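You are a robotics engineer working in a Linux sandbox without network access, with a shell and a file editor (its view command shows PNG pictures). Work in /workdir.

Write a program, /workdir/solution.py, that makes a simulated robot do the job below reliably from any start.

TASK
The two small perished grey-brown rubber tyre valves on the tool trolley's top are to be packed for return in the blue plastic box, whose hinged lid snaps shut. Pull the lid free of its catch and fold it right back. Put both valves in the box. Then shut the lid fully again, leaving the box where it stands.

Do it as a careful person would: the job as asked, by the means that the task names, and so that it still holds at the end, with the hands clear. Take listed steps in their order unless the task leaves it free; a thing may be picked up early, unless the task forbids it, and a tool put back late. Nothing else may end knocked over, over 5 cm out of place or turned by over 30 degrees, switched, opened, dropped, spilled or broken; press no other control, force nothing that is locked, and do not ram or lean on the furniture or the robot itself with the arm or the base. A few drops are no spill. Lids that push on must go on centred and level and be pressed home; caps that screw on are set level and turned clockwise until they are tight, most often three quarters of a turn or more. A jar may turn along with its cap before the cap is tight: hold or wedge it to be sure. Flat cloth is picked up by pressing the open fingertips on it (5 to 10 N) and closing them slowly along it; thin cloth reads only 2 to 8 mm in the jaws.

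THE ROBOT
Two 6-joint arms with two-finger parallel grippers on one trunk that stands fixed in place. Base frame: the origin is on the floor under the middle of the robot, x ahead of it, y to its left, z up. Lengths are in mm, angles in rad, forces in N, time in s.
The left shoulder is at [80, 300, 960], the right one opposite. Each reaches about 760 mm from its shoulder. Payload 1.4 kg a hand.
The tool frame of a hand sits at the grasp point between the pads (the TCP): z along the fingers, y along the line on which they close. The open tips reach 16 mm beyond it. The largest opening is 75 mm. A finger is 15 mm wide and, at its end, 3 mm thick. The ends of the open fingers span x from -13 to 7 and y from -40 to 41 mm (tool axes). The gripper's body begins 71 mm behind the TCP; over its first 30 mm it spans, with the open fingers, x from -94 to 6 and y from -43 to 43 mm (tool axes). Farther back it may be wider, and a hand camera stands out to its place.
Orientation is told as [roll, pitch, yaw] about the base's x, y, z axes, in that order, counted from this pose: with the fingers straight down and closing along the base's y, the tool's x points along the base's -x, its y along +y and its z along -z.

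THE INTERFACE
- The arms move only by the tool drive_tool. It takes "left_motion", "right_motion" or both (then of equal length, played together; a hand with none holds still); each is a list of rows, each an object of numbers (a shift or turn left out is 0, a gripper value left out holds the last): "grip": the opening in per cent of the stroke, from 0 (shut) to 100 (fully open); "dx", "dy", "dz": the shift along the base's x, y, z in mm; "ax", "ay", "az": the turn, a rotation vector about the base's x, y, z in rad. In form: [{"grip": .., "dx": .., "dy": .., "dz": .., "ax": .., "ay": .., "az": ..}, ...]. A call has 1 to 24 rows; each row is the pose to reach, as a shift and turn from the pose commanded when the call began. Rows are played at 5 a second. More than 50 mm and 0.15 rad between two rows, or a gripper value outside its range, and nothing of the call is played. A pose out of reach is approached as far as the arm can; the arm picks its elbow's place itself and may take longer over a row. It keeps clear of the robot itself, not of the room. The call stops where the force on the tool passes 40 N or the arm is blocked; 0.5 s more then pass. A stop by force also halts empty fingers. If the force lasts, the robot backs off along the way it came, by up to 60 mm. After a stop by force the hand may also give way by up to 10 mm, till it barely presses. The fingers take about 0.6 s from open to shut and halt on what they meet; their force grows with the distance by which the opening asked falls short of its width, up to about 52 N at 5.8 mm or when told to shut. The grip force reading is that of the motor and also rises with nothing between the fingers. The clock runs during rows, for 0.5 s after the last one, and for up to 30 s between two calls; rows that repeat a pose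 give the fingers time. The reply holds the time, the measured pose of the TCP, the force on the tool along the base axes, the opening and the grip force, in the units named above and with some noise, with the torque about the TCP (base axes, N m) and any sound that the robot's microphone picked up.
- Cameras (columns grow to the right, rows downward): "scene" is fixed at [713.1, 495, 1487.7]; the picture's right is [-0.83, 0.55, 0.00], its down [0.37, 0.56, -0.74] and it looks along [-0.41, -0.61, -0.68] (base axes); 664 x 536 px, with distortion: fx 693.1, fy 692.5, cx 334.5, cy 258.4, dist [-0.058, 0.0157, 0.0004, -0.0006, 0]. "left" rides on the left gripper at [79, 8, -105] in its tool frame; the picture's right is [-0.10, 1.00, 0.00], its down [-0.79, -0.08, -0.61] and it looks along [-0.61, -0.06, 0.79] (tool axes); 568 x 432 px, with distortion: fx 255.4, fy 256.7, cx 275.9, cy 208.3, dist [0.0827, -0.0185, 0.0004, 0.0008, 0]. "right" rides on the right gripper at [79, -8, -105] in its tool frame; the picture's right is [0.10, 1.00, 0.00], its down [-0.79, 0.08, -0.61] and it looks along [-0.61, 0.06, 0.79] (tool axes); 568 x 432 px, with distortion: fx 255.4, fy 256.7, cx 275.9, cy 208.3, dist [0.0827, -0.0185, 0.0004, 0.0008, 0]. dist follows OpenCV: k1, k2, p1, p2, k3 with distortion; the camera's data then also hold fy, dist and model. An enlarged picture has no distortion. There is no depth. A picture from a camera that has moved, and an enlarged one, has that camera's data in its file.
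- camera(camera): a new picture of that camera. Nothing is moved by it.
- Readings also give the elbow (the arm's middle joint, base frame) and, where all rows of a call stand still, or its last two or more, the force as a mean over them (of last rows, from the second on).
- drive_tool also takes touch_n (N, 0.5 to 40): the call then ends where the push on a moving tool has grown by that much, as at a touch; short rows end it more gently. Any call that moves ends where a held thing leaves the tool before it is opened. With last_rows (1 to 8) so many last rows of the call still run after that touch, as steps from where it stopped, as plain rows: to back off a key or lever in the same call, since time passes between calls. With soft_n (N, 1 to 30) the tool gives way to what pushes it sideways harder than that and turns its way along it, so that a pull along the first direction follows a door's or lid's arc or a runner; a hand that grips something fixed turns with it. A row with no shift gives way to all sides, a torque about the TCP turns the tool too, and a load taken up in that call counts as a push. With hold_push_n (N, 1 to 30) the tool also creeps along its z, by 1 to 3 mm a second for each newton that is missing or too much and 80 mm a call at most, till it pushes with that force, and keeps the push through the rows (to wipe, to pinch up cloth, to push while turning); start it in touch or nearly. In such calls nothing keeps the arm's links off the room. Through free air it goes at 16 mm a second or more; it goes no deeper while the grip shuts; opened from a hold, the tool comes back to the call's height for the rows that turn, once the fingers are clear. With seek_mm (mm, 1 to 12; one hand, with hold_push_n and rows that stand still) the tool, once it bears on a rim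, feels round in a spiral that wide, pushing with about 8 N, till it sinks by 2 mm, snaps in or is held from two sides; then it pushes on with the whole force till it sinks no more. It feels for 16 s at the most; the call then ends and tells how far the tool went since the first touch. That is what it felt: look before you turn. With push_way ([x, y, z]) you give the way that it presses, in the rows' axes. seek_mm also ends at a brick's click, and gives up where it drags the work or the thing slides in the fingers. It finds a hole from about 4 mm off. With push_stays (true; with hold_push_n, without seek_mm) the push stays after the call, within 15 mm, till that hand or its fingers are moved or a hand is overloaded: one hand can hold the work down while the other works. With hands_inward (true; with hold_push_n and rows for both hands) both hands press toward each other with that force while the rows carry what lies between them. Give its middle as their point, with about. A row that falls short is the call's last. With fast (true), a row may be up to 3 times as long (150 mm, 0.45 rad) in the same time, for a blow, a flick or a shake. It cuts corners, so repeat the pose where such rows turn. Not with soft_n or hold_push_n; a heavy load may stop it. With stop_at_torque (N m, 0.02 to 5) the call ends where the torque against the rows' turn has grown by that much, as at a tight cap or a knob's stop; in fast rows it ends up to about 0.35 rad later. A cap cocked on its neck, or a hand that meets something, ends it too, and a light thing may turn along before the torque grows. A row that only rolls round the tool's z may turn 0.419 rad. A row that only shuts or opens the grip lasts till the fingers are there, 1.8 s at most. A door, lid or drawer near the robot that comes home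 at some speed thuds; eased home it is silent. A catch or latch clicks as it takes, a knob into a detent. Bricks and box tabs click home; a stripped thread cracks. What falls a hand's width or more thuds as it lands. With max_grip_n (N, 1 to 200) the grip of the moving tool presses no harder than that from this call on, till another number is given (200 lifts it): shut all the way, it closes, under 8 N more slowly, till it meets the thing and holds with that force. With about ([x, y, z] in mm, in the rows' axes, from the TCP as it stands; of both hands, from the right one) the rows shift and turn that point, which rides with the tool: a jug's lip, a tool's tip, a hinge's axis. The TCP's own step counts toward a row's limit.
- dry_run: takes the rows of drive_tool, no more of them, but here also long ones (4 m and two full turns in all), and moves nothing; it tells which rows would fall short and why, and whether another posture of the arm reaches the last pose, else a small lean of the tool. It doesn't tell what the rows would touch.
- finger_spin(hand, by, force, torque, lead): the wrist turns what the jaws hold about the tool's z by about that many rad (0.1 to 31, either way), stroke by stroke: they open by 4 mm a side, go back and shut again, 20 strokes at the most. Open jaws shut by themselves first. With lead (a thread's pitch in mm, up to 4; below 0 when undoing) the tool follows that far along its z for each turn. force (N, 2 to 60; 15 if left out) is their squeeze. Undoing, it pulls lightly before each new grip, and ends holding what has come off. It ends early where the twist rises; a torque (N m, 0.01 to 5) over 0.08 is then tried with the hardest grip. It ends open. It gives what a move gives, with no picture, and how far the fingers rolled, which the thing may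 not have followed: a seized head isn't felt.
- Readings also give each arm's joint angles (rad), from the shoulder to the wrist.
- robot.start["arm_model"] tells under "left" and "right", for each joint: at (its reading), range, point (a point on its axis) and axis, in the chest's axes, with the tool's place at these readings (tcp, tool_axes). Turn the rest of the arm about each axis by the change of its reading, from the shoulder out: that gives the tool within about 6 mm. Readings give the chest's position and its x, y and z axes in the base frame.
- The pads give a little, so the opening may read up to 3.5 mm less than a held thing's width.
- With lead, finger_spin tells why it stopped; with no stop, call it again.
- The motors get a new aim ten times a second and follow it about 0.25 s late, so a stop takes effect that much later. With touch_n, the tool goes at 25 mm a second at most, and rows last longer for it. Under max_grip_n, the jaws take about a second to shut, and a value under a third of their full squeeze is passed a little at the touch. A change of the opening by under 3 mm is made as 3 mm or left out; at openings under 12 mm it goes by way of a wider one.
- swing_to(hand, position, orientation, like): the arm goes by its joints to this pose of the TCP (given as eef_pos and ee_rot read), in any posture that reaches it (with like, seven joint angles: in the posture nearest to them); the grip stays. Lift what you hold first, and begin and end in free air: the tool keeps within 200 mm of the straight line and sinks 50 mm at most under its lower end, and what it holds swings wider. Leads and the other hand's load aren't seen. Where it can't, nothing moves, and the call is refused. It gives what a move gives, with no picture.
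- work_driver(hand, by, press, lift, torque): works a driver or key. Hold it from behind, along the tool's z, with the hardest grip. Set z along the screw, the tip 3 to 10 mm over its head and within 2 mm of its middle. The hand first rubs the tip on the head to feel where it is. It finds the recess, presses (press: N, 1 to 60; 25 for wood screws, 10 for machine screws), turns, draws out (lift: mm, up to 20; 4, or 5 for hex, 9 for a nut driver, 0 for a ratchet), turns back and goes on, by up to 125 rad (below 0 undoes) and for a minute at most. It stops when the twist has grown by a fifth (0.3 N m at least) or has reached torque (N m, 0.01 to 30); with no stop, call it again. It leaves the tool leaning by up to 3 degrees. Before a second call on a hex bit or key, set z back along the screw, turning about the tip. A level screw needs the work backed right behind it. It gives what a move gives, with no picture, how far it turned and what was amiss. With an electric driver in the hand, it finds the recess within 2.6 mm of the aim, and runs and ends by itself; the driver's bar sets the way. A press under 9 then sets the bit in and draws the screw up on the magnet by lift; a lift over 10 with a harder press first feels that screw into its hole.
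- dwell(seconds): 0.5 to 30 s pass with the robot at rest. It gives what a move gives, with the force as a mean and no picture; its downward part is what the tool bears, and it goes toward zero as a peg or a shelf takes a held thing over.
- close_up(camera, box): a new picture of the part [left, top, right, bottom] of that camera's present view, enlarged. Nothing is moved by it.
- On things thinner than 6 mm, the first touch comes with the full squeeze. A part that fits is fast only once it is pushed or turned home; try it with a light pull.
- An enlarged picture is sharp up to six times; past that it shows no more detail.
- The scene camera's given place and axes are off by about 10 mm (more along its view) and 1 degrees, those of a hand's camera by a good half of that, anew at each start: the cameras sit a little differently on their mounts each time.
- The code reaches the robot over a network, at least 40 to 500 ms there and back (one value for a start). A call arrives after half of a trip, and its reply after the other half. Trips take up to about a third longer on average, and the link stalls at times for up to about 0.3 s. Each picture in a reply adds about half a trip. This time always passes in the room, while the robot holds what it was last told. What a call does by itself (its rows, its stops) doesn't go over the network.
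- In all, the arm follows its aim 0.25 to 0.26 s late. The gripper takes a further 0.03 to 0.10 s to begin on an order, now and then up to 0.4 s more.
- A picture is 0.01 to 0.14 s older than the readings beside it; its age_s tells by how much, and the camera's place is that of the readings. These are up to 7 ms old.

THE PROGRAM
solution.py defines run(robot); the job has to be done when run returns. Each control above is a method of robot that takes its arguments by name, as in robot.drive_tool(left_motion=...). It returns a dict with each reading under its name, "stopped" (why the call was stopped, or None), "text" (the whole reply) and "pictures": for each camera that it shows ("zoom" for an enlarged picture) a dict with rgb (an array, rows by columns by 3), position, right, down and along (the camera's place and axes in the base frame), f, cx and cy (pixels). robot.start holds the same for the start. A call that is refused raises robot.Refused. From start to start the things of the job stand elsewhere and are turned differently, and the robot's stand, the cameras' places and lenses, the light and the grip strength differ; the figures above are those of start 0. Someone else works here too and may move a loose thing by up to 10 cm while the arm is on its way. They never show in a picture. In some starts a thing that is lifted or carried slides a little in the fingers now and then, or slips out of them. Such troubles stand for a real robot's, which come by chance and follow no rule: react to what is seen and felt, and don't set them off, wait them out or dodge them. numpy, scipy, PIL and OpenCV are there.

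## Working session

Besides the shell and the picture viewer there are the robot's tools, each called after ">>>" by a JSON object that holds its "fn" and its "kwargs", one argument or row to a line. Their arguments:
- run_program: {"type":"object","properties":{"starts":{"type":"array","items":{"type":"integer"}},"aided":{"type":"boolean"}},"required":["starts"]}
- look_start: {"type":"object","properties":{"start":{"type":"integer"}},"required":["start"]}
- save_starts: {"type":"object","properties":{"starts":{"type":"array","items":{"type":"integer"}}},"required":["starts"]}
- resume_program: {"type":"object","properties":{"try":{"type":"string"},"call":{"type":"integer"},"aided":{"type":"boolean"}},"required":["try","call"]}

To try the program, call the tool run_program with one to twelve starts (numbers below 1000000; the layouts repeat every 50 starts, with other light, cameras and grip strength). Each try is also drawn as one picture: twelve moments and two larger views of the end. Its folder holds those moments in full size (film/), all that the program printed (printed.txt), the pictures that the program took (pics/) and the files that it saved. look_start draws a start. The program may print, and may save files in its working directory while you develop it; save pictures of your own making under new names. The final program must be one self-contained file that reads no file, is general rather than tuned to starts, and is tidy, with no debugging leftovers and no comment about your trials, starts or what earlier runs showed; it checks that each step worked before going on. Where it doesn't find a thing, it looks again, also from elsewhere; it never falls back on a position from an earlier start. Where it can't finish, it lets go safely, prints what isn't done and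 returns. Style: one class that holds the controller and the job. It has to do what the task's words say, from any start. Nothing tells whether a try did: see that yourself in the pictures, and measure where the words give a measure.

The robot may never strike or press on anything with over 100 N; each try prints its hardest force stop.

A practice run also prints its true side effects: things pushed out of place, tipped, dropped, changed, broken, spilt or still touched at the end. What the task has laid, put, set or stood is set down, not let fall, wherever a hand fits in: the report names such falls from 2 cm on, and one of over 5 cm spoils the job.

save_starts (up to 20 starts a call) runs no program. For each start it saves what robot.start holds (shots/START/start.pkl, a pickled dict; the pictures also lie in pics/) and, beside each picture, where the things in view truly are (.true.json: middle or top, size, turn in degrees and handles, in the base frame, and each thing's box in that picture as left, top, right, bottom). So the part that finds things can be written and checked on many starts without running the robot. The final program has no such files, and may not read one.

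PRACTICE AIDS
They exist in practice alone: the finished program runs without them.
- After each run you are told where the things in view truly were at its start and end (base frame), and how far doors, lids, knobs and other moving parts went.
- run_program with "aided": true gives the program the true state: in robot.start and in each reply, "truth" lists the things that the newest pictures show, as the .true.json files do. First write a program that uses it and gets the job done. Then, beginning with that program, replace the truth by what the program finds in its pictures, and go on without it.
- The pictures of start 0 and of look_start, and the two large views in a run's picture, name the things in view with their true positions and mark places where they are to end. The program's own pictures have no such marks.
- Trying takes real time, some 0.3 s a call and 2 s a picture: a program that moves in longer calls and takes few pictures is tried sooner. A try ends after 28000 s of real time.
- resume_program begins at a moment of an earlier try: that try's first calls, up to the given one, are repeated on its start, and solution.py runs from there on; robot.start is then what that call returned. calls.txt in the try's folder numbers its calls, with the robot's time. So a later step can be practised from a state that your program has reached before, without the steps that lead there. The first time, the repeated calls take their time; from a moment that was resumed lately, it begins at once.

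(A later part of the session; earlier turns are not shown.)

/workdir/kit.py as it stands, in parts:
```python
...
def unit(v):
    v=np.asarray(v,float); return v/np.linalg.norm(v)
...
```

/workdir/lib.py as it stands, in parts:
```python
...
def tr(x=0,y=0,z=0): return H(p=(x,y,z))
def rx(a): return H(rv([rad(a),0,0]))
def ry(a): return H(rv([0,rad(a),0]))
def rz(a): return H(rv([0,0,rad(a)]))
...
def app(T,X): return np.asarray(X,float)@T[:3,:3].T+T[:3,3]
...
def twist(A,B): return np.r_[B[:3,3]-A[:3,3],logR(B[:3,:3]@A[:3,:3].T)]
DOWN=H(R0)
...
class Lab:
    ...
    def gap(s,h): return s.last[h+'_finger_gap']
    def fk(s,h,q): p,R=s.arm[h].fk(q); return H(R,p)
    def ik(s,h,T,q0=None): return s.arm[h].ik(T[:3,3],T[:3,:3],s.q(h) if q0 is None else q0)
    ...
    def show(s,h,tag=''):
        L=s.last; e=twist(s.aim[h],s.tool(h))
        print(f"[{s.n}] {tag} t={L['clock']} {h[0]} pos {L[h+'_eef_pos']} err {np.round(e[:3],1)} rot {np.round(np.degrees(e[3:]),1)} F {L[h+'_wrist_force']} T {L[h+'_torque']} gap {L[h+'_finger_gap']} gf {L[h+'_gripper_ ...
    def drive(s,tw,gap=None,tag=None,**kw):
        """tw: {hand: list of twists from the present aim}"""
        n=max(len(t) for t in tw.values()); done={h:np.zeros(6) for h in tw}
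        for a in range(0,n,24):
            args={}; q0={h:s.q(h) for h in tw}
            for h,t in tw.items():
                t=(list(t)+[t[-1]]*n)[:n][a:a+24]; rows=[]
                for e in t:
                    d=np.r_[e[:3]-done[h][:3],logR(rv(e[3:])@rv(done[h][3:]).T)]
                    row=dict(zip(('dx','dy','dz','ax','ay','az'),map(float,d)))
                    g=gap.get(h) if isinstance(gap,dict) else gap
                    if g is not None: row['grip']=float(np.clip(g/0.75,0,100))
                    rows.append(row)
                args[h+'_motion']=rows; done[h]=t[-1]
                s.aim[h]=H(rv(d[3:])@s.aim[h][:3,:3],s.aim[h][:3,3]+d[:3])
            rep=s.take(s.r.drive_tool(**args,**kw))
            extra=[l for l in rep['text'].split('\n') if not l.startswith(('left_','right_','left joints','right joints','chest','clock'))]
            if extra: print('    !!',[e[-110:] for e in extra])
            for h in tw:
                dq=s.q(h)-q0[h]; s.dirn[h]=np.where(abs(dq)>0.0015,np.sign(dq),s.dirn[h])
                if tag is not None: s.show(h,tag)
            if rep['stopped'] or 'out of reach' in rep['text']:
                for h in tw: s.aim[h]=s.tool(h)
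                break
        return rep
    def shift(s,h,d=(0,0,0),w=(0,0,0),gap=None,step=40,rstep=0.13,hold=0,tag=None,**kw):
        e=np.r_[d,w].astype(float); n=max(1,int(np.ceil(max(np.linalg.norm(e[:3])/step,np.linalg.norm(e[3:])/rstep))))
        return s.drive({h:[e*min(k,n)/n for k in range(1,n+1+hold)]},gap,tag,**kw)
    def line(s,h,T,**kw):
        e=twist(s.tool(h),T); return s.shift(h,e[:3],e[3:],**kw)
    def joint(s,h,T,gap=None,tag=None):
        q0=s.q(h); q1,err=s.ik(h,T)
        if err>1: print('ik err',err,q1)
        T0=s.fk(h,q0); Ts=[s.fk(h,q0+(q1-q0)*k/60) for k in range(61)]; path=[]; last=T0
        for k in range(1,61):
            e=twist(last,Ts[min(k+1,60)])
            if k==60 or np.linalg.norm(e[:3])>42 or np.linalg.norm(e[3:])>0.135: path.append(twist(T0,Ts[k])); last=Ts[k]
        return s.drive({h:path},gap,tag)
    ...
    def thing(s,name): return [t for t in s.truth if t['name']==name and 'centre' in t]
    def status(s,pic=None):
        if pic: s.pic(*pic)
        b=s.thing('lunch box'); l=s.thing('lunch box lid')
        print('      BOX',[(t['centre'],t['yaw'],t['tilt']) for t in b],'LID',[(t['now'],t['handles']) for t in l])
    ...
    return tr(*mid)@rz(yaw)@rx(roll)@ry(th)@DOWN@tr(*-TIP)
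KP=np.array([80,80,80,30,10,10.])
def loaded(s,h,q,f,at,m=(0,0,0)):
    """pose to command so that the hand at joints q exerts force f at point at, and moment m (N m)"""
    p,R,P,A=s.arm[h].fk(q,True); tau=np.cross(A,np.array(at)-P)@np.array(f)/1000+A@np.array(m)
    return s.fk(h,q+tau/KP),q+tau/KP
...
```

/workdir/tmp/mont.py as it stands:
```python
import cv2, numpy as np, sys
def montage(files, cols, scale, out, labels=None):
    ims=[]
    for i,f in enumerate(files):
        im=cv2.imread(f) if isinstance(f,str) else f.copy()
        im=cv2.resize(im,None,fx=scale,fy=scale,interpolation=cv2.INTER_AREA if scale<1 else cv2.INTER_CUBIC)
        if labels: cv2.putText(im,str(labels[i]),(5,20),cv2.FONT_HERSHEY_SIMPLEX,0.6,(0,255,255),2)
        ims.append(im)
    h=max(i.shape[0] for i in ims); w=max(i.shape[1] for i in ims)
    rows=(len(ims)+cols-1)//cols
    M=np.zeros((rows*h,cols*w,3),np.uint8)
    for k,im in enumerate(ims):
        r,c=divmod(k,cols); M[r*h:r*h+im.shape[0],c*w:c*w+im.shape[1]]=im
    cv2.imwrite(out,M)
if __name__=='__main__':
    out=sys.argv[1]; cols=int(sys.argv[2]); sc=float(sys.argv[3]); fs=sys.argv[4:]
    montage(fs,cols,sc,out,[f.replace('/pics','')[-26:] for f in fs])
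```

```bash
cd /workdir && R=runs/018_start25; cut -c1-200 $R/printed.txt | head -12; python3 tmp/mont.py tmp/m0.png 3 1.0 $R/q03.png $R/q09.png $R/q15.png $R/q27.png $R/film/$(ls $R/film | tail -1)
```

```text
[1] touch t=62.0 r pos [333.6, 141.0, 822.2] err [-0.7  1.7  6.2] rot [ 0.7 -0.2 -0.1] F [-1.5, -3.2, 1.7] T [0.04, -0.03, -0.04] gap 0.0 gf 43.9 stop None
[2] Q3 t=63.2 l pos [432.8, 94.0, 831.9] err [ 4.5  1.7 -1.8] rot [ 0.3 -0.7 -0.7] F [1.3, -0.6, -0.5] T [0.09, -0.12, -0.05] gap 69.2 gf 57.0 stop None
[2] Q3 t=63.2 r pos [336.5, 139.0, 819.1] err [-0.6  1.5  7.8] rot [ 0.5 -0.7 -0.2] F [-1.2, -2.0, 1.4] T [-0.1, 0.01, -0.07] gap 0.0 gf 43.3 stop None
      BOX [([460.0, 169.0, 792.0], -19.0, 0)] LID [(0.0, [[436.0, 101.0, 822.0]])]
[4] Q6 t=65.0 l pos [426.6, 89.7, 833.6] err [ 7.3  1.4 -0.6] rot [-0.2 -1.2 -0.4] F [1.9, 0.2, -1.8] T [-0.14, -0.19, -0.16] gap 69.2 gf 55.3 stop None
[4] Q6 t=65.0 r pos [338.4, 137.7, 814.2] err [-1.5  2.1  7.5] rot [ 0.5 -0.4  0. ] F [-1.4, -1.5, 1.4] T [0.01, -0.03, 0.0] gap 0.0 gf 43.1 stop None
      BOX [([454.0, 166.0, 792.0], -19.0, 0)] LID [(-0.0, [[431.0, 98.0, 821.0]])]
[6] Q9 t=66.8 l pos [425.0, 88.2, 834.2] err [14.8  3.7 -0.6] rot [ 0.3 -2.6 -0.9] F [5.1, 0.2, -3.0] T [0.0, -0.2, -0.19] gap 68.9 gf 57.1 stop None
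[6] Q9 t=66.8 r pos [338.0, 136.5, 809.3] err [-4.6  2.9  7.2] rot [ 0.1 -0.2  0.4] F [-3.2, -1.7, 1.5] T [0.01, -0.05, -0.05] gap 0.0 gf 43.6 stop None
      BOX [([453.0, 165.0, 792.0], -19.0, 0)] LID [(0.0, [[430.0, 97.0, 821.0]])]
[8] Q12 t=68.5 l pos [422.3, 85.2, 835.5] err [21.2  4.4 -0.3] rot [ 0.5 -4.1 -1.5] F [4.8, 1.6, -2.3] T [0.03, -0.17, -0.25] gap 68.9 gf 57.3 stop None
[8] Q12 t=68.5 r pos [337.9, 133.2, 800.8] err [-7.3  1.6  3.4] rot [-0.5  0.4  0.8] F [-3.4, -3.5, 2.8] T [0.0, -0.07, -0.03] gap 0.0 gf 44.1 stop None
```

View /workdir/tmp/m0.png

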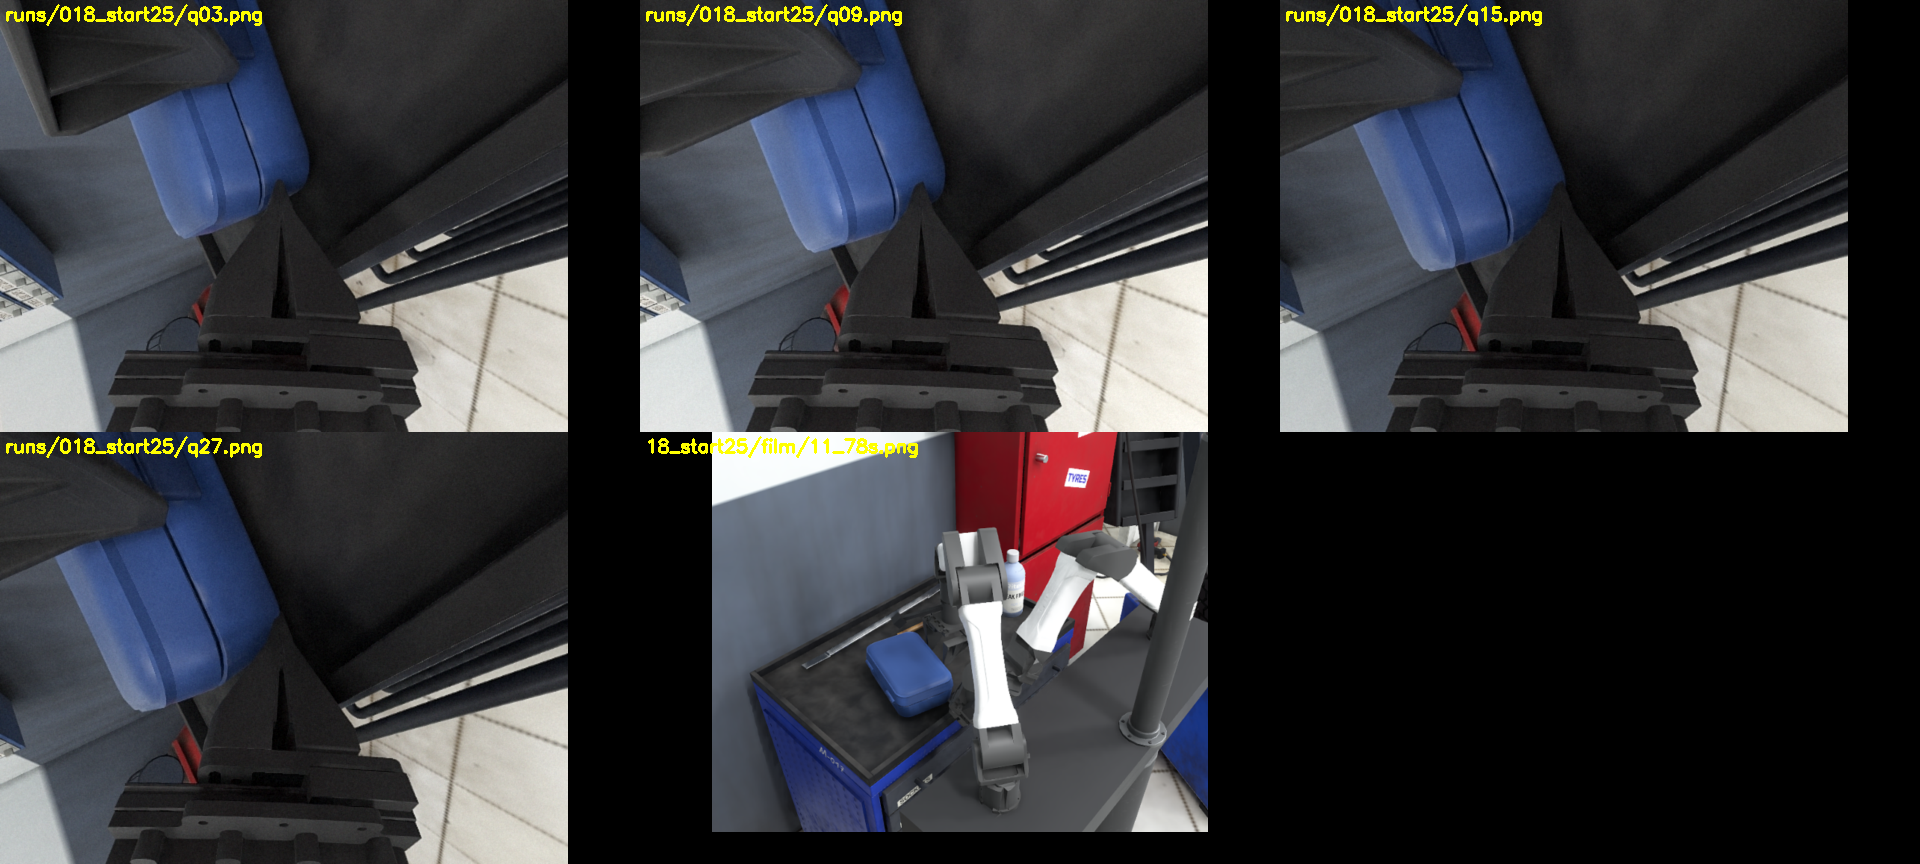

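```bash
cd /workdir && python3 - <<'E'
s=open('lib.py').read()
s=s.replace("                if tag is not None: s.show(h,tag)","                if tag is not None: s.show(h,tag)\n                s.log.append((h,s.q(h),s.aim[h],s.tool(h),s.last[h+'_wrist_force'],s.last[h+'_torque'])); pickle.dump(s.log,open('log.pkl','wb'))")
open('lib.py','w').write(s)
E
cat > solution.py <<'E'
import sys; sys.path.insert(0,'/workdir')
from lib import *
def run(robot):
    s=Lab(robot); h='left'; g='right'; s.off[h]=np.array([2.74,1.97,4.13]); s.v=True
    B=tr(462,170,770)@rz(-110)
    d=s.tool(g)[:3,2].copy(); d[2]=0; d=unit(d); s.shift(g,d*7,tag='touch')
    qa,qb=s.q(h),s.q(g); pa=app(s.tool(h),[5,0,8]); pb=app(s.tool(g),[2,0,16])
    La,Lb=s.fk(h,qa),s.fk(g,qb); ax=B[:3,1]; Z=np.array([0,0,1.])
    for Hh,F in((5,0),(12,0),(20,1),(28,2),(32,4),(32,7),(32,10),(32,13),(32,16),(32,19),(32,22)):
        W=Hh*d-F*Z
        m=np.cross(pb-pa,-W)/1000; m-=ax*(m@ax)
        Ta,_=loaded(s,h,qa,-W+Z,pa,m); Tb,_=loaded(s,g,qb,W,pb)
        ea,eb=twist(La,Ta),twist(Lb,Tb); La,Lb=Ta,Tb
        s.drive({h:[ea/2,ea],g:[eb/2,eb]},tag='H%d F%d'%(Hh,F)); s.status((g,'q%02d_%02d'%(Hh,F)))
        if s.thing('lunch box lid')[0]['now']>5: break
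E
cat > tmp/kp.py <<'E'
import sys; sys.path.insert(0,'/workdir')
from lib import *
d=pickle.load(open('shots/25/start.pkl','rb'))
A={h:Arm(d['arm_model'][h]) for h in('left','right')}
L=pickle.load(open(sys.argv[1]+'/log.pkl','rb'))
for hh in A:
  D=[];T=[]
  for h,q,aim,tool,F,M in L:
    if h!=hh: continue
    qc,e=A[h].ik(aim[:3,3],aim[:3,:3],q); qm,e=A[h].ik(tool[:3,3],tool[:3,:3],q)
    p,R,P,Ax=A[h].fk(q,True); J=np.vstack([np.cross(Ax,p-P).T/1000,Ax.T])
    tau=-J.T@np.r_[F,M]; D.append(qc-qm); T.append(tau); print(h[0],np.round((qc-qm)*1000),tau)
  D=np.array(D);T=np.array(T); print([round(np.polyfit(D[:,i],T[:,i],1)[0],1) for i in range(6)])
E
```

```text
(no output)
```

>>> {"fn": "resume_program", "kwargs": {
  "try": "runs/017_start25",
  "call": 52,
  "aided": true
}}

```text
start 25: the program ran to its end; ended at 82 s after 23 calls; force stops 0; side effects: fit trolley is still touched; picture: runs/019_start25/film.png
truly, at the start (base frame, mm): lunch box lid middle [460.0, 167.0, 837.0], turned to -0.0 degrees (shut 0.0, open 105.0); perished snap-in valve middle [473.0, -100.0, 779.0], turned -133.0 degrees; perished snap-in valve middle [473.0, -149.0, 779.0], turned -172.0 degrees; leak finder bottle middle [470.0, -245.0, 865.0], turned -110.0 degrees; lunch box middle [461.0, 170.0, 791.0], turned -20.0 degrees; sockets drawer middle [438.0, 45.0, 676.0], slid to 0.0 (shut 0.0, open 349.0); fire hose nozzle middle [620.0, -465.0, 975.0], turned -90.0 degrees; paste brush middle [593.0, -73.0, 778.0], turned -98.0 degrees; spanners drawer middle [438.0, 45.0, 601.0], slid to 0.0 (shut 0.0, open 349.0); long tyre lever middle [690.0, 45.0, 777.0], turned -88.0 degrees
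truly, at the end (base frame, mm): lunch box lid middle [472.0, 155.0, 837.0], turned to -0.0 degrees (shut 0.0, open 105.0); lunch box middle [474.0, 157.0, 792.0], turned -41.0 degrees; sockets drawer middle [438.0, 45.0, 676.0], slid to 0.0 (shut 0.0, open 349.0); spanners drawer middle [438.0, 45.0, 601.0], slid to 0.0 (shut 0.0, open 349.0); valves drawer middle [431.0, 45.0, 510.0], slid to 0.0 (shut 0.0, open 349.0); paste brush middle [593.0, -73.0, 778.0], turned -98.0 degrees; long tyre lever middle [690.0, 45.0, 777.0], turned -88.0 degrees; leak finder bottle middle [470.0, -245.0, 865.0], turned -110.0 degrees; fitting trolley middle [523.0, 45.0, 395.0], turned -90.0 degrees
truly, parts that move: lunch box lid turns from 0 (shut) to 105 (open) degrees: -0 at the start, -0 to -0 on the way, -0 at the end; sockets drawer slides from 0 (shut) to 349 (open) mm: 0 at the start, 0 to 0 on the way, 0 at the end; spanners drawer slides from 0 (shut) to 349 (open) mm: 0 at the start, 0 to 0 on the way, 0 at the end; valves drawer slides from 0 (shut) to 349 (open) mm: 0 at the start, 0 to 0 on the way, 0 at the end; air tools drawer slides from 0 (shut) to 349 (open) mm: 0 at the start, 0 to 0 on the way, 0 at the end
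 44.2 stop None
      BOX [([474.0, 157.0, 792.0], -41.0, 0)] LID [(-0.0, [[427.0, 103.0, 821.0]])]
[12] H32 F7 t=73.1 l pos [339.5, 45.7, 826.3] err [25.2  0.6 -8.1] rot [-1.  -4.5  0.9] F [5.3, 3.2, -2.6] T [0.1, 0.57, 0.14] gap 0.0 gf 44.4 stop None
[12] H32 F7 t=73.1 r pos [387.3, 124.4, 852.3] err [-7.9 -2.6 13.8] rot [-0.4 -2.6 -2.2] F [-7.5, -3.1, 5.0] T [-0.24, -0.26, -0.65] gap 0.0 gf 44.1 stop None
      BOX [([474.0, 157.0, 792.0], -41.0, 0)] LID [(-0.0, [[427.0, 103.0, 821.0]])]
[14] H32 F10 t=74.8 l pos [342.2, 45.9, 825.5] err [ 26.3  -0.1 -14.1] rot [-1.1 -4.7  1.2] F [4.6, 2.0, -5.8] T [0.12, 0.78, 0.26] gap 0.0 gf 43.8 stop None
[14] H32 F10 t=74.8 r pos [387.4, 124.1, 849.4] err [-3.  -0.7 28.4] rot [ 0.3 -4.5 -2.7] F [-8.5, -0.2, 7.0] T [-0.4, -0.32, -0.84] gap 0.0 gf 43.7 stop None
      BOX [([474.0, 157.0, 792.0], -41.0, 0)] LID [(-0.0, [[427.0, 103.0, 821.0]])]
[16] H32 F13 t=76.5 l pos [344.9, 48.2, 825.8] err [ 27.5   1.1 -19. ] rot [-0.3 -5.   1.2] F [5.5, 1.0, -7.5] T [0.16, 0.5, 0.3] gap 0.0 gf 44.4 stop None
[16] H32 F13 t=76.5 r pos [385.0, 123.2, 841.2] err [-0.   1.3 37.6] rot [-0.8 -6.2 -2.3] F [-7.4, 0.8, 8.3] T [-0.74, -0.31, -0.81] gap 0.0 gf 44.1 stop None
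      BOX [([474.0, 157.0, 792.0], -41.0, 0)] LID [(-0.0, [[427.0, 103.0, 821.0]])]
[18] H32 F16 t=78.3 l pos [342.6, 50.6, 829.8] err [ 23.7   2.5 -20.2] rot [ 0.3 -4.1  1.1] F [10.7, -2.7, -7.2] T [0.06, 0.25, 0.17] gap 0.0 gf 43.7 stop None
[18] H32 F16 t=78.3 r pos [382.8, 119.8, 817.0] err [ 3.5  1.4 30.6] rot [-1.2 -5.4 -1.7] F [-4.0, 0.6, 6.9] T [-0.54, -0.23, -0.47] gap 0.0 gf 43.9 stop None
      BOX [([474.0, 157.0, 792.0], -41.0, 0)] LID [(-0.0, [[427.0, 103.0, 821.0]])]
[20] H32 F19 t=80.0 l pos [342.1, 47.3, 837.0] err [ 21.8  -2.  -18.2] rot [-0.6 -3.9  1.1] F [4.6, -1.1, -6.2] T [0.11, 0.12, 0.18] gap 0.0 gf 43.7 stop None
[20] H32 F19 t=80.0 r pos [374.7, 121.3, 793.2] err [ 1.6  7.1 23.8] rot [-0.1 -4.  -0.6] F [-3.8, 1.9, 5.8] T [-0.56, -0.31, -0.54] gap 0.0 gf 44.6 stop None
      BOX [([474.0, 157.0, 792.0], -41.0, 0)] LID [(-0.0, [[427.0, 103.0, 821.0]])]
[22] H32 F22 t=81.8 l pos [325.6, 53.1, 853.2] err [ 4.   2.6 -7.2] rot [ 0.7 -0.7  0.5] F [0.3, 0.0, -1.9] T [0.02, -0.11, 0.01] gap 0.0 gf 43.9 stop None
[22] H32 F22 t=81.8 r pos [373.4, 122.9, 785.2] err [ 6.9 13.5 32.4] rot [ 2.6 -4.9 -1.1] F [-6.8, -3.6, 10.1] T [-0.07, 0.04, 0.05] gap 0.0 gf 43.7 stop None
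      BOX [([474.0, 157.0, 792.0], -41.0, 0)] LID [(-0.0, [[427.0, 103.0, 821.0]])]
```

```bash
cd /workdir && R=$(ls -d runs/* | tail -1); cut -c1-170 $R/printed.txt; python3 tmp/kp.py $R
```

```text
[1] touch t=62.0 r pos [335.6, 142.9, 825.1] err [-1.4  2.2  5.9] rot [ 0.9 -0.4 -0.1] F [-1.1, -3.4, 1.4] T [0.07, -0.05, -0.04] gap 0.0 gf 43.7 stop None
[2] H5 F0 t=63.2 l pos [431.8, 92.5, 831.4] err [15.1  5.8  5.4] rot [ 1.4 -3.1 -1.8] F [6.5, -3.3, 0.4] T [0.24, -0.01, -0.3] gap 69.2 gf 56.5 stop None
[2] H5 F0 t=63.2 r pos [341.5, 140.8, 826.6] err [-7.2 -0.4 -3.1] rot [-0.7  0.7  0.6] F [-2.6, -3.2, -1.9] T [0.12, -0.05, -0.03] gap 0.0 gf 43.8 stop None
      BOX [([460.0, 169.0, 792.0], -19.0, 0)] LID [(0.0, [[436.0, 101.0, 822.0]])]
[4] H12 F0 t=65.0 l pos [429.0, 89.0, 831.2] err [41.6 14.8 13.2] rot [ 2.6 -9.  -3.9] F [13.0, -1.7, 0.3] T [0.37, 0.19, -0.66] gap 69.2 gf 57.2 stop None
[4] H12 F0 t=65.0 r pos [341.9, 135.3, 823.9] err [-23.1  -5.5 -20.8] rot [-4.7  3.4  2.2] F [-8.0, -9.7, 0.5] T [0.05, -0.03, 0.08] gap 0.0 gf 43.7 stop None
      BOX [([457.0, 167.0, 793.0], -18.0, 1)] LID [(-0.0, [[435.0, 99.0, 822.0]])]
    !! ['stopped in row 2 (left hand): the held thing left the tool; the commanded pose is now the measured one']
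[6] H20 F1 t=67.8 l pos [362.3, 61.6, 824.5] err [8.7 0.5 9.9] rot [-0.7 -2.2 -0.2] F [-0.2, 0.1, -0.5] T [-0.02, -0.03, 0.02] gap 0.0 gf 44.2 stop stopped in row 2 (left
[6] H20 F1 t=67.8 r pos [376.4, 134.7, 847.0] err [-5.6 -3.7 -9.5] rot [-1.8  1.1 -0. ] F [-1.6, -0.3, 0.8] T [-0.01, 0.03, -0.03] gap 0.0 gf 43.3 stop stopped in row 2 (
      BOX [([474.0, 157.0, 792.0], -41.0, 0)] LID [(-0.0, [[426.0, 103.0, 821.0]])]
[8] H28 F2 t=69.6 l pos [344.8, 49.4, 824.8] err [16.3 -0.1 -0.2] rot [-0.7 -3.3  0.4] F [2.3, 2.7, 1.3] T [-0.07, 0.27, 0.07] gap 0.0 gf 44.3 stop None
[8] H28 F2 t=69.6 r pos [385.8, 129.1, 852.9] err [-7.5 -2.1 -6.1] rot [-0.7 -0.  -0.4] F [-4.8, 0.5, 0.3] T [-0.02, -0.26, -0.29] gap 0.0 gf 44.4 stop None
      BOX [([474.0, 157.0, 792.0], -41.0, 0)] LID [(-0.0, [[427.0, 103.0, 821.0]])]
[10] H32 F4 t=71.4 l pos [339.3, 45.5, 826.2] err [26.6  1.4 -3.1] rot [-0.8 -5.1  0.8] F [8.6, 0.2, -1.3] T [0.01, 0.56, 0.14] gap 0.0 gf 44.0 stop None
[10] H32 F4 t=71.4 r pos [388.2, 124.1, 853.5] err [-11.4  -4.4  -2.7] rot [-1.3 -0.7 -1.3] F [-6.5, -2.4, 0.6] T [-0.06, -0.36, -0.56] gap 0.0 gf 44.2 stop None
      BOX [([474.0, 157.0, 792.0], -41.0, 0)] LID [(-0.0, [[427.0, 103.0, 821.0]])]
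[12] H32 F7 t=73.1 l pos [339.5, 45.7, 826.3] err [25.2  0.6 -8.1] rot [-1.  -4.5  0.9] F [5.3, 3.2, -2.6] T [0.1, 0.57, 0.14] gap 0.0 gf 44.4 stop None
[12] H32 F7 t=73.1 r pos [387.3, 124.4, 852.3] err [-7.9 -2.6 13.8] rot [-0.4 -2.6 -2.2] F [-7.5, -3.1, 5.0] T [-0.24, -0.26, -0.65] gap 0.0 gf 44.1 stop None
      BOX [([474.0, 157.0, 792.0], -41.0, 0)] LID [(-0.0, [[427.0, 103.0, 821.0]])]
[14] H32 F10 t=74.8 l pos [342.2, 45.9, 825.5] err [ 26.3  -0.1 -14.1] rot [-1.1 -4.7  1.2] F [4.6, 2.0, -5.8] T [0.12, 0.78, 0.26] gap 0.0 gf 43.8 stop None
[14] H32 F10 t=74.8 r pos [387.4, 124.1, 849.4] err [-3.  -0.7 28.4] rot [ 0.3 -4.5 -2.7] F [-8.5, -0.2, 7.0] T [-0.4, -0.32, -0.84] gap 0.0 gf 43.7 stop None
      BOX [([474.0, 157.0, 792.0], -41.0, 0)] LID [(-0.0, [[427.0, 103.0, 821.0]])]
[16] H32 F13 t=76.5 l pos [344.9, 48.2, 825.8] err [ 27.5   1.1 -19. ] rot [-0.3 -5.   1.2] F [5.5, 1.0, -7.5] T [0.16, 0.5, 0.3] gap 0.0 gf 44.4 stop None
[16] H32 F13 t=76.5 r pos [385.0, 123.2, 841.2] err [-0.   1.3 37.6] rot [-0.8 -6.2 -2.3] F [-7.4, 0.8, 8.3] T [-0.74, -0.31, -0.81] gap 0.0 gf 44.1 stop None
      BOX [([474.0, 157.0, 792.0], -41.0, 0)] LID [(-0.0, [[427.0, 103.0, 821.0]])]
[18] H32 F16 t=78.3 l pos [342.6, 50.6, 829.8] err [ 23.7   2.5 -20.2] rot [ 0.3 -4.1  1.1] F [10.7, -2.7, -7.2] T [0.06, 0.25, 0.17] gap 0.0 gf 43.7 stop None
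[18] H32 F16 t=78.3 r pos [382.8, 119.8, 817.0] err [ 3.5  1.4 30.6] rot [-1.2 -5.4 -1.7] F [-4.0, 0.6, 6.9] T [-0.54, -0.23, -0.47] gap 0.0 gf 43.9 stop None
      BOX [([474.0, 157.0, 792.0], -41.0, 0)] LID [(-0.0, [[427.0, 103.0, 821.0]])]
[20] H32 F19 t=80.0 l pos [342.1, 47.3, 837.0] err [ 21.8  -2.  -18.2] rot [-0.6 -3.9  1.1] F [4.6, -1.1, -6.2] T [0.11, 0.12, 0.18] gap 0.0 gf 43.7 stop None
[20] H32 F19 t=80.0 r pos [374.7, 121.3, 793.2] err [ 1.6  7.1 23.8] rot [-0.1 -4.  -0.6] F [-3.8, 1.9, 5.8] T [-0.56, -0.31, -0.54] gap 0.0 gf 44.6 stop None
      BOX [([474.0, 157.0, 792.0], -41.0, 0)] LID [(-0.0, [[427.0, 103.0, 821.0]])]
[22] H32 F22 t=81.8 l pos [325.6, 53.1, 853.2] err [ 4.   2.6 -7.2] rot [ 0.7 -0.7  0.5] F [0.3, 0.0, -1.9] T [0.02, -0.11, 0.01] gap 0.0 gf 43.9 stop None
[22] H32 F22 t=81.8 r pos [373.4, 122.9, 785.2] err [ 6.9 13.5 32.4] rot [ 2.6 -4.9 -1.1] F [-6.8, -3.6, 10.1] T [-0.07, 0.04, 0.05] gap 0.0 gf 43.7 stop None
      BOX [([474.0, 157.0, 792.0], -41.0, 0)] LID [(-0.0, [[427.0, 103.0, 821.0]])]
l [ 11.   5.   6.  20. -52.  40.] [-0.18  0.95  2.26  1.56 -0.42  0.62]
l [  31.   22.    6.   68. -136.   93.] [ 1.46  1.23  3.4   2.35 -1.24  1.25]
l [  7.  27.   2.   6. -17.  10.] [ 0.   -0.18 -0.13  0.01  0.01 -0.02]
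l [ 15.   3.   8.  39. -29.   3.] [ 1.41  0.31  0.08 -0.23 -0.36 -0.01]
l [ 27.  -1.  13.  62. -49.   6.] [ 2.38 -0.04  1.45  1.18 -0.6   0.16]
l [ 28. -12.   8.  72. -40.   6.] [ 2.38 -1.16 -0.31  0.12 -0.72 -0.  ]
l [ 28. -21.  -0.  95. -40.   2.] [ 1.99 -2.46 -0.99  0.17 -0.4  -0.14]
l [ 27. -32.  -4. 106. -53.  -3.] [ 1.97 -2.71 -0.68  0.77 -0.57 -0.08]
l [ 24. -38.  -4.  93. -50.  -3.] [ 2.08 -1.51  1.7   2.54 -0.74  0.33]
l [ 18. -32.  -5.  97. -37.  -6.] [ 1.03 -1.87  0.04  1.17 -0.4   0.05]
l [  5. -11. -10.  24. -17.  -6.] [ 0.08 -0.56 -0.19  0.25 -0.14  0.03]
[np.float64(92.0), np.float64(50.6), np.float64(77.5), np.float64(8.6), np.float64(9.2), np.float64(12.8)]
r [-5. 11. -1.  3. -6. -5.] [ 0.49  0.28 -0.64 -0.3  -0.5  -0.07]
r [-12.   4.  -9. -14.   6.  -8.] [-0.21 -1.31 -1.65 -0.65 -0.04 -0.25]
r [-33.  -5. -20. -86.  24. -22.] [-0.82 -1.3  -3.54 -1.67 -0.54 -0.26]
r [ -7.  -9.  -1. -36.  -2. -14.] [-0.57  0.28 -0.03 -0.05 -0.02 -0.02]
r [-15.  -6. -12.  -2. -19. -14.] [-1.93  0.08 -0.22 -0.06 -0.1  -0.14]
r [-25.   1. -16. -16. -49. -21.] [-1.41 -0.12 -1.1  -0.46 -0.72 -0.26]
r [-27.  21.  -6. -12. -78. -14.] [-1.52  1.75 -0.25 -0.31 -1.22 -0.03]
r [ -25.   38.   -0.   -0. -100.    3.] [-2.7   2.85  0.88  0.08 -1.18  0.08]
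r [ -27.   46.    9.   -4. -122.   34.] [-2.58  3.3   1.31  0.06 -1.29  0.43]
r [ -19.   34.   13.   -8. -102.   35.] [-1.4   2.84  1.29  0.18 -0.98  0.38]
r [-19.  25.  16.  -3. -68.  23.] [-1.66  2.5   1.36  0.26 -0.78  0.29]
r [-15.  36.  18.  28. -68.  13.] [-1.8   3.85  0.78  0.06 -0.8   0.2 ]
[np.float64(61.8), np.float64(84.2), np.float64(96.0), np.float64(15.6), np.float64(8.1), np.float64(11.4)]
```

```bash
cd /workdir && sed -i 's/KP=np.array(\[80,80,80,30,10,10.\])/KP=np.array([80,80,80,10,10,10.])/' lib.py && python3 - <<'E'
s=open('solution.py').read()
s=s.replace("((5,0),(12,0),(20,1),(28,2),(32,4),(32,7),(32,10),(32,13),(32,16),(32,19),(32,22))","((4,0),(8,1),(12,2),(13,4),(13,6),(13,8),(13,10),(13,12))").replace("['now']>5: break","['now']>5 or s.gap(h)<30: break").replace("s.drive({h:[ea/2,ea],g:[eb/2,eb]}","s.drive({h:[ea*k/4 for k in(1,2,3,4)],g:[eb*k/4 for k in(1,2,3,4)]}")
open('solution.py','w').write(s)
E
```

```text
(no output)
```

>>> {"fn": "resume_program", "kwargs": {
  "try": "runs/017_start25",
  "call": 52,
  "aided": true
}}

```text
start 25: the program ran to its end; ended at 69 s after 7 calls; force stops 0; side effects: none; picture: runs/020_start25/film.png
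truly, at the start (base frame, mm): lunch box lid middle [460.0, 167.0, 837.0], turned to -0.0 degrees (shut 0.0, open 105.0); perished snap-in valve middle [473.0, -100.0, 779.0], turned -133.0 degrees; perished snap-in valve middle [473.0, -149.0, 779.0], turned -172.0 degrees; leak finder bottle middle [470.0, -245.0, 865.0], turned -110.0 degrees; lunch box middle [461.0, 170.0, 791.0], turned -20.0 degrees; sockets drawer middle [438.0, 45.0, 676.0], slid to 0.0 (shut 0.0, open 349.0); fire hose nozzle middle [620.0, -465.0, 975.0], turned -90.0 degrees; paste brush middle [593.0, -73.0, 778.0], turned -98.0 degrees; spanners drawer middle [438.0, 45.0, 601.0], slid to 0.0 (shut 0.0, open 349.0); long tyre lever middle [690.0, 45.0, 777.0], turned -88.0 degrees
truly, at the end (base frame, mm): lunch box lid middle [456.0, 167.0, 837.0], turned to -0.0 degrees (shut 0.0, open 105.0); lunch box middle [457.0, 169.0, 792.0], turned -44.0 degrees; sockets drawer middle [438.0, 45.0, 676.0], slid to 0.0 (shut 0.0, open 349.0); spanners drawer middle [438.0, 45.0, 601.0], slid to 0.0 (shut 0.0, open 349.0); paste brush middle [593.0, -73.0, 778.0], turned -98.0 degrees; long tyre lever middle [690.0, 45.0, 777.0], turned -88.0 degrees; valves drawer middle [431.0, 45.0, 510.0], slid to 0.0 (shut 0.0, open 349.0); leak finder bottle middle [470.0, -245.0, 865.0], turned -110.0 degrees; fitting trolley middle [523.0, 45.0, 395.0], turned -90.0 degrees
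truly, parts that move: lunch box lid turns from 0 (shut) to 105 (open) degrees: -0 at the start, -0 to -0 on the way, -0 at the end; sockets drawer slides from 0 (shut) to 349 (open) mm: 0 at the start, 0 to 0 on the way, 0 at the end; spanners drawer slides from 0 (shut) to 349 (open) mm: 0 at the start, 0 to 0 on the way, 0 at the end; valves drawer slides from 0 (shut) to 349 (open) mm: 0 at the start, 0 to 0 on the way, 0 at the end; air tools drawer slides from 0 (shut) to 349 (open) mm: 0 at the start, 0 to 0 on the way, 0 at the end
[1] touch t=62.0 r pos [335.6, 142.9, 825.1] err [-1.4  2.2  5.9] rot [ 0.9 -0.4 -0.1] F [-1.1, -3.4, 1.4] T [0.07, -0.05, -0.04] gap 0.0 gf 43.7 stop None
[2] H4 F0 t=63.6 l pos [430.5, 94.1, 831.4] err [16.4  0.5  3.1] rot [-0.1 -3.5 -1.7] F [-1.0, 2.8, 0.4] T [0.01, -0.21, -0.24] gap 69.2 gf 56.5 stop None
[2] H4 F0 t=63.6 r pos [341.1, 142.0, 826.7] err [-6.5 -2.9 -4. ] rot [-1.5  0.9  0.5] F [-4.6, -8.1, 1.9] T [0.09, -0.08, -0.06] gap 0.0 gf 43.8 stop None
      BOX [([459.0, 170.0, 792.0], -19.0, 1)] LID [(0.0, [[436.0, 102.0, 822.0]])]
[4] H8 F1 t=65.8 l pos [429.3, 93.8, 831.8] err [39.1  1.   4.5] rot [-0.3 -8.4 -3.7] F [10.3, -2.2, -0.6] T [0.01, -0.23, -0.51] gap 69.2 gf 57.2 stop None
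[4] H8 F1 t=65.8 r pos [341.5, 142.1, 826.3] err [-14.8  -4.4  -9.7] rot [-3.1  1.8  1.3] F [-6.4, -5.3, 1.5] T [-0.05, 0.0, -0.07] gap 0.0 gf 43.6 stop None
      BOX [([459.0, 170.0, 792.0], -19.0, 1)] LID [(0.0, [[435.0, 103.0, 822.0]])]
    !! ['stopped in row 4 (left hand): the held thing left the tool; the commanded pose is now the measured one']
[6] H12 F2 t=68.8 l pos [373.0, 93.9, 831.9] err [6.7 1.6 3.6] rot [-0.2 -1.5 -0.1] F [-0.4, -0.7, -0.1] T [0.02, -0.04, -0.01] gap 0.0 gf 40.2 stop stopped in row 4 (left hand): the held thing left the tool; the commanded pose is now the measured one
[6] H12 F2 t=68.8 r pos [361.1, 147.1, 838.5] err [-3.9 -0.6 -2.9] rot [-0.3  1.1  0.6] F [-0.9, 0.1, 0.2] T [0.01, -0.01, -0.02] gap 0.0 gf 43.0 stop stopped in row 4 (left hand): the held thing left the tool; the commanded pose is now the measured one
      BOX [([457.0, 169.0, 792.0], -44.0, 0)] LID [(-0.0, [[408.0, 117.0, 821.0]])]
```

```bash
cd /workdir && R=$(ls -d runs/* | tail -1); cut -c1-170 $R/printed.txt | head -14; python3 tmp/kp.py $R | grep np
```

```text
[1] touch t=62.0 r pos [335.6, 142.9, 825.1] err [-1.4  2.2  5.9] rot [ 0.9 -0.4 -0.1] F [-1.1, -3.4, 1.4] T [0.07, -0.05, -0.04] gap 0.0 gf 43.7 stop None
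[2] H4 F0 t=63.6 l pos [430.5, 94.1, 831.4] err [16.4  0.5  3.1] rot [-0.1 -3.5 -1.7] F [-1.0, 2.8, 0.4] T [0.01, -0.21, -0.24] gap 69.2 gf 56.5 stop None
[2] H4 F0 t=63.6 r pos [341.1, 142.0, 826.7] err [-6.5 -2.9 -4. ] rot [-1.5  0.9  0.5] F [-4.6, -8.1, 1.9] T [0.09, -0.08, -0.06] gap 0.0 gf 43.8 stop None
      BOX [([459.0, 170.0, 792.0], -19.0, 1)] LID [(0.0, [[436.0, 102.0, 822.0]])]
[4] H8 F1 t=65.8 l pos [429.3, 93.8, 831.8] err [39.1  1.   4.5] rot [-0.3 -8.4 -3.7] F [10.3, -2.2, -0.6] T [0.01, -0.23, -0.51] gap 69.2 gf 57.2 stop None
[4] H8 F1 t=65.8 r pos [341.5, 142.1, 826.3] err [-14.8  -4.4  -9.7] rot [-3.1  1.8  1.3] F [-6.4, -5.3, 1.5] T [-0.05, 0.0, -0.07] gap 0.0 gf 43.6 stop None
      BOX [([459.0, 170.0, 792.0], -19.0, 1)] LID [(0.0, [[435.0, 103.0, 822.0]])]
    !! ['stopped in row 4 (left hand): the held thing left the tool; the commanded pose is now the measured one']
[6] H12 F2 t=68.8 l pos [373.0, 93.9, 831.9] err [6.7 1.6 3.6] rot [-0.2 -1.5 -0.1] F [-0.4, -0.7, -0.1] T [0.02, -0.04, -0.01] gap 0.0 gf 40.2 stop stopped in row 4 (lef
[6] H12 F2 t=68.8 r pos [361.1, 147.1, 838.5] err [-3.9 -0.6 -2.9] rot [-0.3  1.1  0.6] F [-0.9, 0.1, 0.2] T [0.01, -0.01, -0.02] gap 0.0 gf 43.0 stop stopped in row 4 (l
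      BOX [([457.0, 169.0, 792.0], -44.0, 0)] LID [(-0.0, [[408.0, 117.0, 821.0]])]
[np.float64(56.0), np.float64(159.3), np.float64(1108.3), np.float64(26.7), np.float64(11.7), np.float64(13.8)]
[np.float64(68.5), np.float64(73.6), np.float64(96.1), np.float64(13.0), np.float64(24.0), np.float64(-3.4)]
```

```bash
cd /workdir && cat > solution.py <<'E'
import sys; sys.path.insert(0,'/workdir')
from lib import *
def run(robot):
    s=Lab(robot); h='right'; s.v=False
    for name,R,dirs in(('vert',rz(0),(1,)),('lean+',rx(30),(1,-1))):
      for sg in dirs:
        T=tr(385,-120,800)@R@DOWN@tr(-2,0,-16); s.joint(h,tr(0,0,40)@T,gap=0); s.line(h,tr(0,0,-31)@T,step=15); s.shift(h,(0,0,-5),tag='touch')
        q=s.q(h); p=app(s.tool(h),[2,0,16]); L=s.fk(h,q); t=unit(np.cross([0,0,1],p-[60,-300,0]))*sg
        for N,F in((14,0),(14,3),(14,5),(14,7),(14,9),(14,11),(14,13),(14,15),(14,17)):
            Ta,_=loaded(s,h,q,F*t-[0,0,N],p); e=twist(L,Ta); L=Ta; s.shift(h,e[:3],e[3:],step=10,hold=3)
            f=np.array(s.last[h+'_wrist_force']); m=app(s.tool(h),[2,0,16])-p
            print(name,sg,N,F,'read N %.1f T %.1f'%(f[2],-f@t),'moved %.1f %.1f'%(m@t,m[2]))
            if m@t>35: break
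        e=twist(L,tr(0,0,40)@s.fk(h,s.q(h))); s.shift(h,e[:3],e[3:])
E
```

```text
(no output)
```

>>> {"fn": "run_program", "kwargs": {
  "starts": [25],
  "aided": true
}}

```text
start 25: the program ran to its end; ended at 61 s after 36 calls; force stops 0; side effects: none; picture: runs/021_start25/film.png
truly, at the start (base frame, mm): lunch box lid middle [460.0, 167.0, 837.0], turned to -0.0 degrees (shut 0.0, open 105.0); perished snap-in valve middle [473.0, -100.0, 779.0], turned -133.0 degrees; perished snap-in valve middle [473.0, -149.0, 779.0], turned -172.0 degrees; leak finder bottle middle [470.0, -245.0, 865.0], turned -110.0 degrees; lunch box middle [461.0, 170.0, 791.0], turned -20.0 degrees; sockets drawer middle [438.0, 45.0, 676.0], slid to 0.0 (shut 0.0, open 349.0); fire hose nozzle middle [620.0, -465.0, 975.0], turned -90.0 degrees; paste brush middle [593.0, -73.0, 778.0], turned -98.0 degrees; spanners drawer middle [438.0, 45.0, 601.0], slid to 0.0 (shut 0.0, open 349.0); long tyre lever middle [690.0, 45.0, 777.0], turned -88.0 degrees
truly, at the end (base frame, mm): lunch box lid middle [460.0, 167.0, 837.0], turned to -0.0 degrees (shut 0.0, open 105.0); perished snap-in valve middle [473.0, -100.0, 779.0], turned -133.0 degrees; perished snap-in valve middle [473.0, -149.0, 779.0], turned -172.0 degrees; leak finder bottle middle [481.0, -259.0, 865.0], turned -121.0 degrees; lunch box middle [461.0, 170.0, 791.0], turned -20.0 degrees; paste brush middle [593.0, -73.0, 778.0], turned -98.0 degrees; sockets drawer middle [438.0, 45.0, 676.0], slid to 0.0 (shut 0.0, open 349.0); spanners drawer middle [438.0, 45.0, 601.0], slid to 0.0 (shut 0.0, open 349.0); long tyre lever middle [690.0, 45.0, 777.0], turned -88.0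 degrees; valves drawer middle [431.0, 45.0, 510.0], slid to 0.0 (shut 0.0, open 349.0); fitting trolley middle [523.0, 45.0, 395.0], turned -90.0 degrees; fire hose nozzle middle [620.0, -465.0, 975.0], turned -90.0 degrees
truly, parts that move: lunch box lid turns from 0 (shut) to 105 (open) degrees: -0 at the start, -0 to -0 on the way, -0 at the end; sockets drawer slides from 0 (shut) to 349 (open) mm: 0 at the start, 0 to 0 on the way, 0 at the end; spanners drawer slides from 0 (shut) to 349 (open) mm: 0 at the start, 0 to 0 on the way, 0 at the end; valves drawer slides from 0 (shut) to 349 (open) mm: 0 at the start, 0 to 0 on the way, 0 at the end; air tools drawer slides from 0 (shut) to 349 (open) mm: 0 at the start, 0 to 0 on the way, 0 at the end
 something outside); the commanded pose is now the measured one']
[15] touch t=24.8 r pos [400.5, -122.2, 797.0] err [13.2  4.7 13.6] rot [ 0.3 -3.3  0.4] F [0.4, 0.2, -0.1] T [-0.01, -0.02, -0.03] gap 0.0 gf 41.3 stop stopped in row 1 (right hand): the arm was blocked (hand on something outside); the commanded pose is now the measured one
    !! ['the right wrist leant on something, up to 11 N', 'stops so far: 1']
lean+ 1 14 0 read N 9.7 T -0.6 moved -17.0 -14.2
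    !! ['the right wrist leant on something, up to 13 N', 'stops so far: 1']
lean+ 1 14 3 read N 7.4 T 0.3 moved -13.9 -13.7
    !! ['the right wrist leant on something, up to 13 N', 'stops so far: 1']
lean+ 1 14 5 read N 8.5 T 0.8 moved -7.1 -11.4
    !! ['the right wrist leant on something, up to 15 N', 'stops so far: 1']
lean+ 1 14 7 read N 8.3 T 3.7 moved 6.6 -14.0
    !! ['stops so far: 1']
lean+ 1 14 9 read N 6.7 T 4.4 moved 14.0 -13.6
    !! ['stops so far: 1']
lean+ 1 14 11 read N 6.4 T 3.0 moved 23.0 -13.2
    !! ['stops so far: 1']
lean+ 1 14 13 read N 4.9 T 1.4 moved 36.0 -12.7
    !! ['stops so far: 1']
    !! ['stops so far: 1']
    !! ['the right wrist leant on something, up to 8 N', 'stops so far: 1']
    !! ['the right wrist leant on something, up to 7 N', 'stops so far: 1']
[26] touch t=43.0 r pos [401.2, -124.3, 796.3] err [ 6.4  2.9 11.5] rot [ 0.4 -2.   0.3] F [-1.8, 0.7, 4.2] T [0.02, 0.03, 0.01] gap 0.0 gf 41.0 stop None
    !! ['the right wrist leant on something, up to 16 N', 'stops so far: 1']
lean+ -1 14 0 read N 14.4 T 2.1 moved 15.9 -14.1
    !! ['the right wrist leant on something, up to 15 N', 'stops so far: 1']
lean+ -1 14 3 read N 13.3 T 4.6 moved 17.5 -14.6
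    !! ['the right wrist leant on something, up to 15 N', 'stops so far: 1']
lean+ -1 14 5 read N 15.6 T 8.2 moved 19.0 -14.8
    !! ['the right wrist leant on something, up to 14 N', 'stops so far: 1']
lean+ -1 14 7 read N 14.3 T 7.9 moved 21.9 -14.8
    !! ['the right wrist leant on something, up to 20 N', 'stops so far: 2', 'ow 2 (right hand): the arm was blocked (hand on something outside); the commanded pose is now the measured one']
lean+ -1 14 9 read N -0.1 T 0.1 moved 17.6 -10.5
    !! ['stops so far: 2']
lean+ -1 14 11 read N 2.0 T 2.5 moved 22.5 -12.5
    !! ['stops so far: 2']
lean+ -1 14 13 read N 1.7 T 3.1 moved 25.9 -12.9
    !! ['stops so far: 2']
lean+ -1 14 15 read N 1.1 T 4.3 moved 31.9 -12.9
    !! ['stops so far: 2']
lean+ -1 14 17 read N 1.3 T 4.1 moved 40.1 -12.9
    !! ['stops so far: 2']
```

```bash
cd /workdir && head -14 runs/021_start25/printed.txt | cut -c1-200
```

```text
[3] touch t=5.0 r pos [389.4, -120.2, 786.0] err [0.4 1.9 6.3] rot [ 0.6 -0.5  0.1] F [-0.8, 0.6, 3.8] T [0.03, -0.02, -0.07] gap 0.0 gf 42.0 stop None
vert 1 14 0 read N 16.2 T 0.3 moved 0.3 -1.4
vert 1 14 3 read N 15.3 T 1.9 moved 3.4 -1.2
vert 1 14 5 read N 15.5 T 3.0 moved 4.0 -0.9
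vert 1 14 7 read N 16.6 T 5.4 moved 5.0 -1.0
vert 1 14 9 read N 15.6 T 7.2 moved 5.4 -0.9
vert 1 14 11 read N 15.3 T 8.1 moved 11.0 -0.5
vert 1 14 13 read N 15.6 T 8.9 moved 20.1 -0.5
vert 1 14 15 read N 13.8 T 7.5 moved 41.0 0.5
    !! ['the right wrist leant on something, up to 19 N']
    !! ['the right wrist leant on something, up to 17 N', 'stops so far: 1', 'ow 1 (right hand): the arm was blocked (hand on something outside); the commanded pose is now the measured one']
[15] touch t=24.8 r pos [400.5, -122.2, 797.0] err [13.2  4.7 13.6] rot [ 0.3 -3.3  0.4] F [0.4, 0.2, -0.1] T [-0.01, -0.02, -0.03] gap 0.0 gf 41.3 stop stopped in row 1 (right hand): the arm was bloc
    !! ['the right wrist leant on something, up to 11 N', 'stops so far: 1']
lean+ 1 14 0 read N 9.7 T -0.6 moved -17.0 -14.2
```

```bash
cd /workdir && cat >> lib.py <<'E'
def brace(y,z,th,roll,d=0,yaw=0):
    return tr(67+d,y,z)@rz(yaw)@ry(th)@rz(roll)@DOWN@tr(-2,0,-16)
E
cat > solution.py <<'E'
import sys; sys.path.insert(0,'/workdir')
from lib import *
def run(robot):
    s=Lab(robot); h='left'; g='right'; C=tr(462,170,770)@rz(-110); s.show(h); s.show(g)
    s.line(g,tr(0,0,30)@s.tool(g),gap=0)
    s.joint(g,C@brace(0,45,60,-90,170),tag='b0')
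    for th in(55,62,68):
      for roll in(-90,90,-115):
        for yaw in(0,-25):
          T=C@brace(0,20,th,roll,0,yaw); e=twist(s.tool(g),T); q,err=s.ik(g,T)
          r=robot.dry_run(right_motion=[dict(zip(('dx','dy','dz','ax','ay','az'),map(float,e)))])
          print(th,roll,yaw,q,round(err),r['text'][:200].replace('\n',' | '))
    print(r)
E
```

```text
(no output)
```

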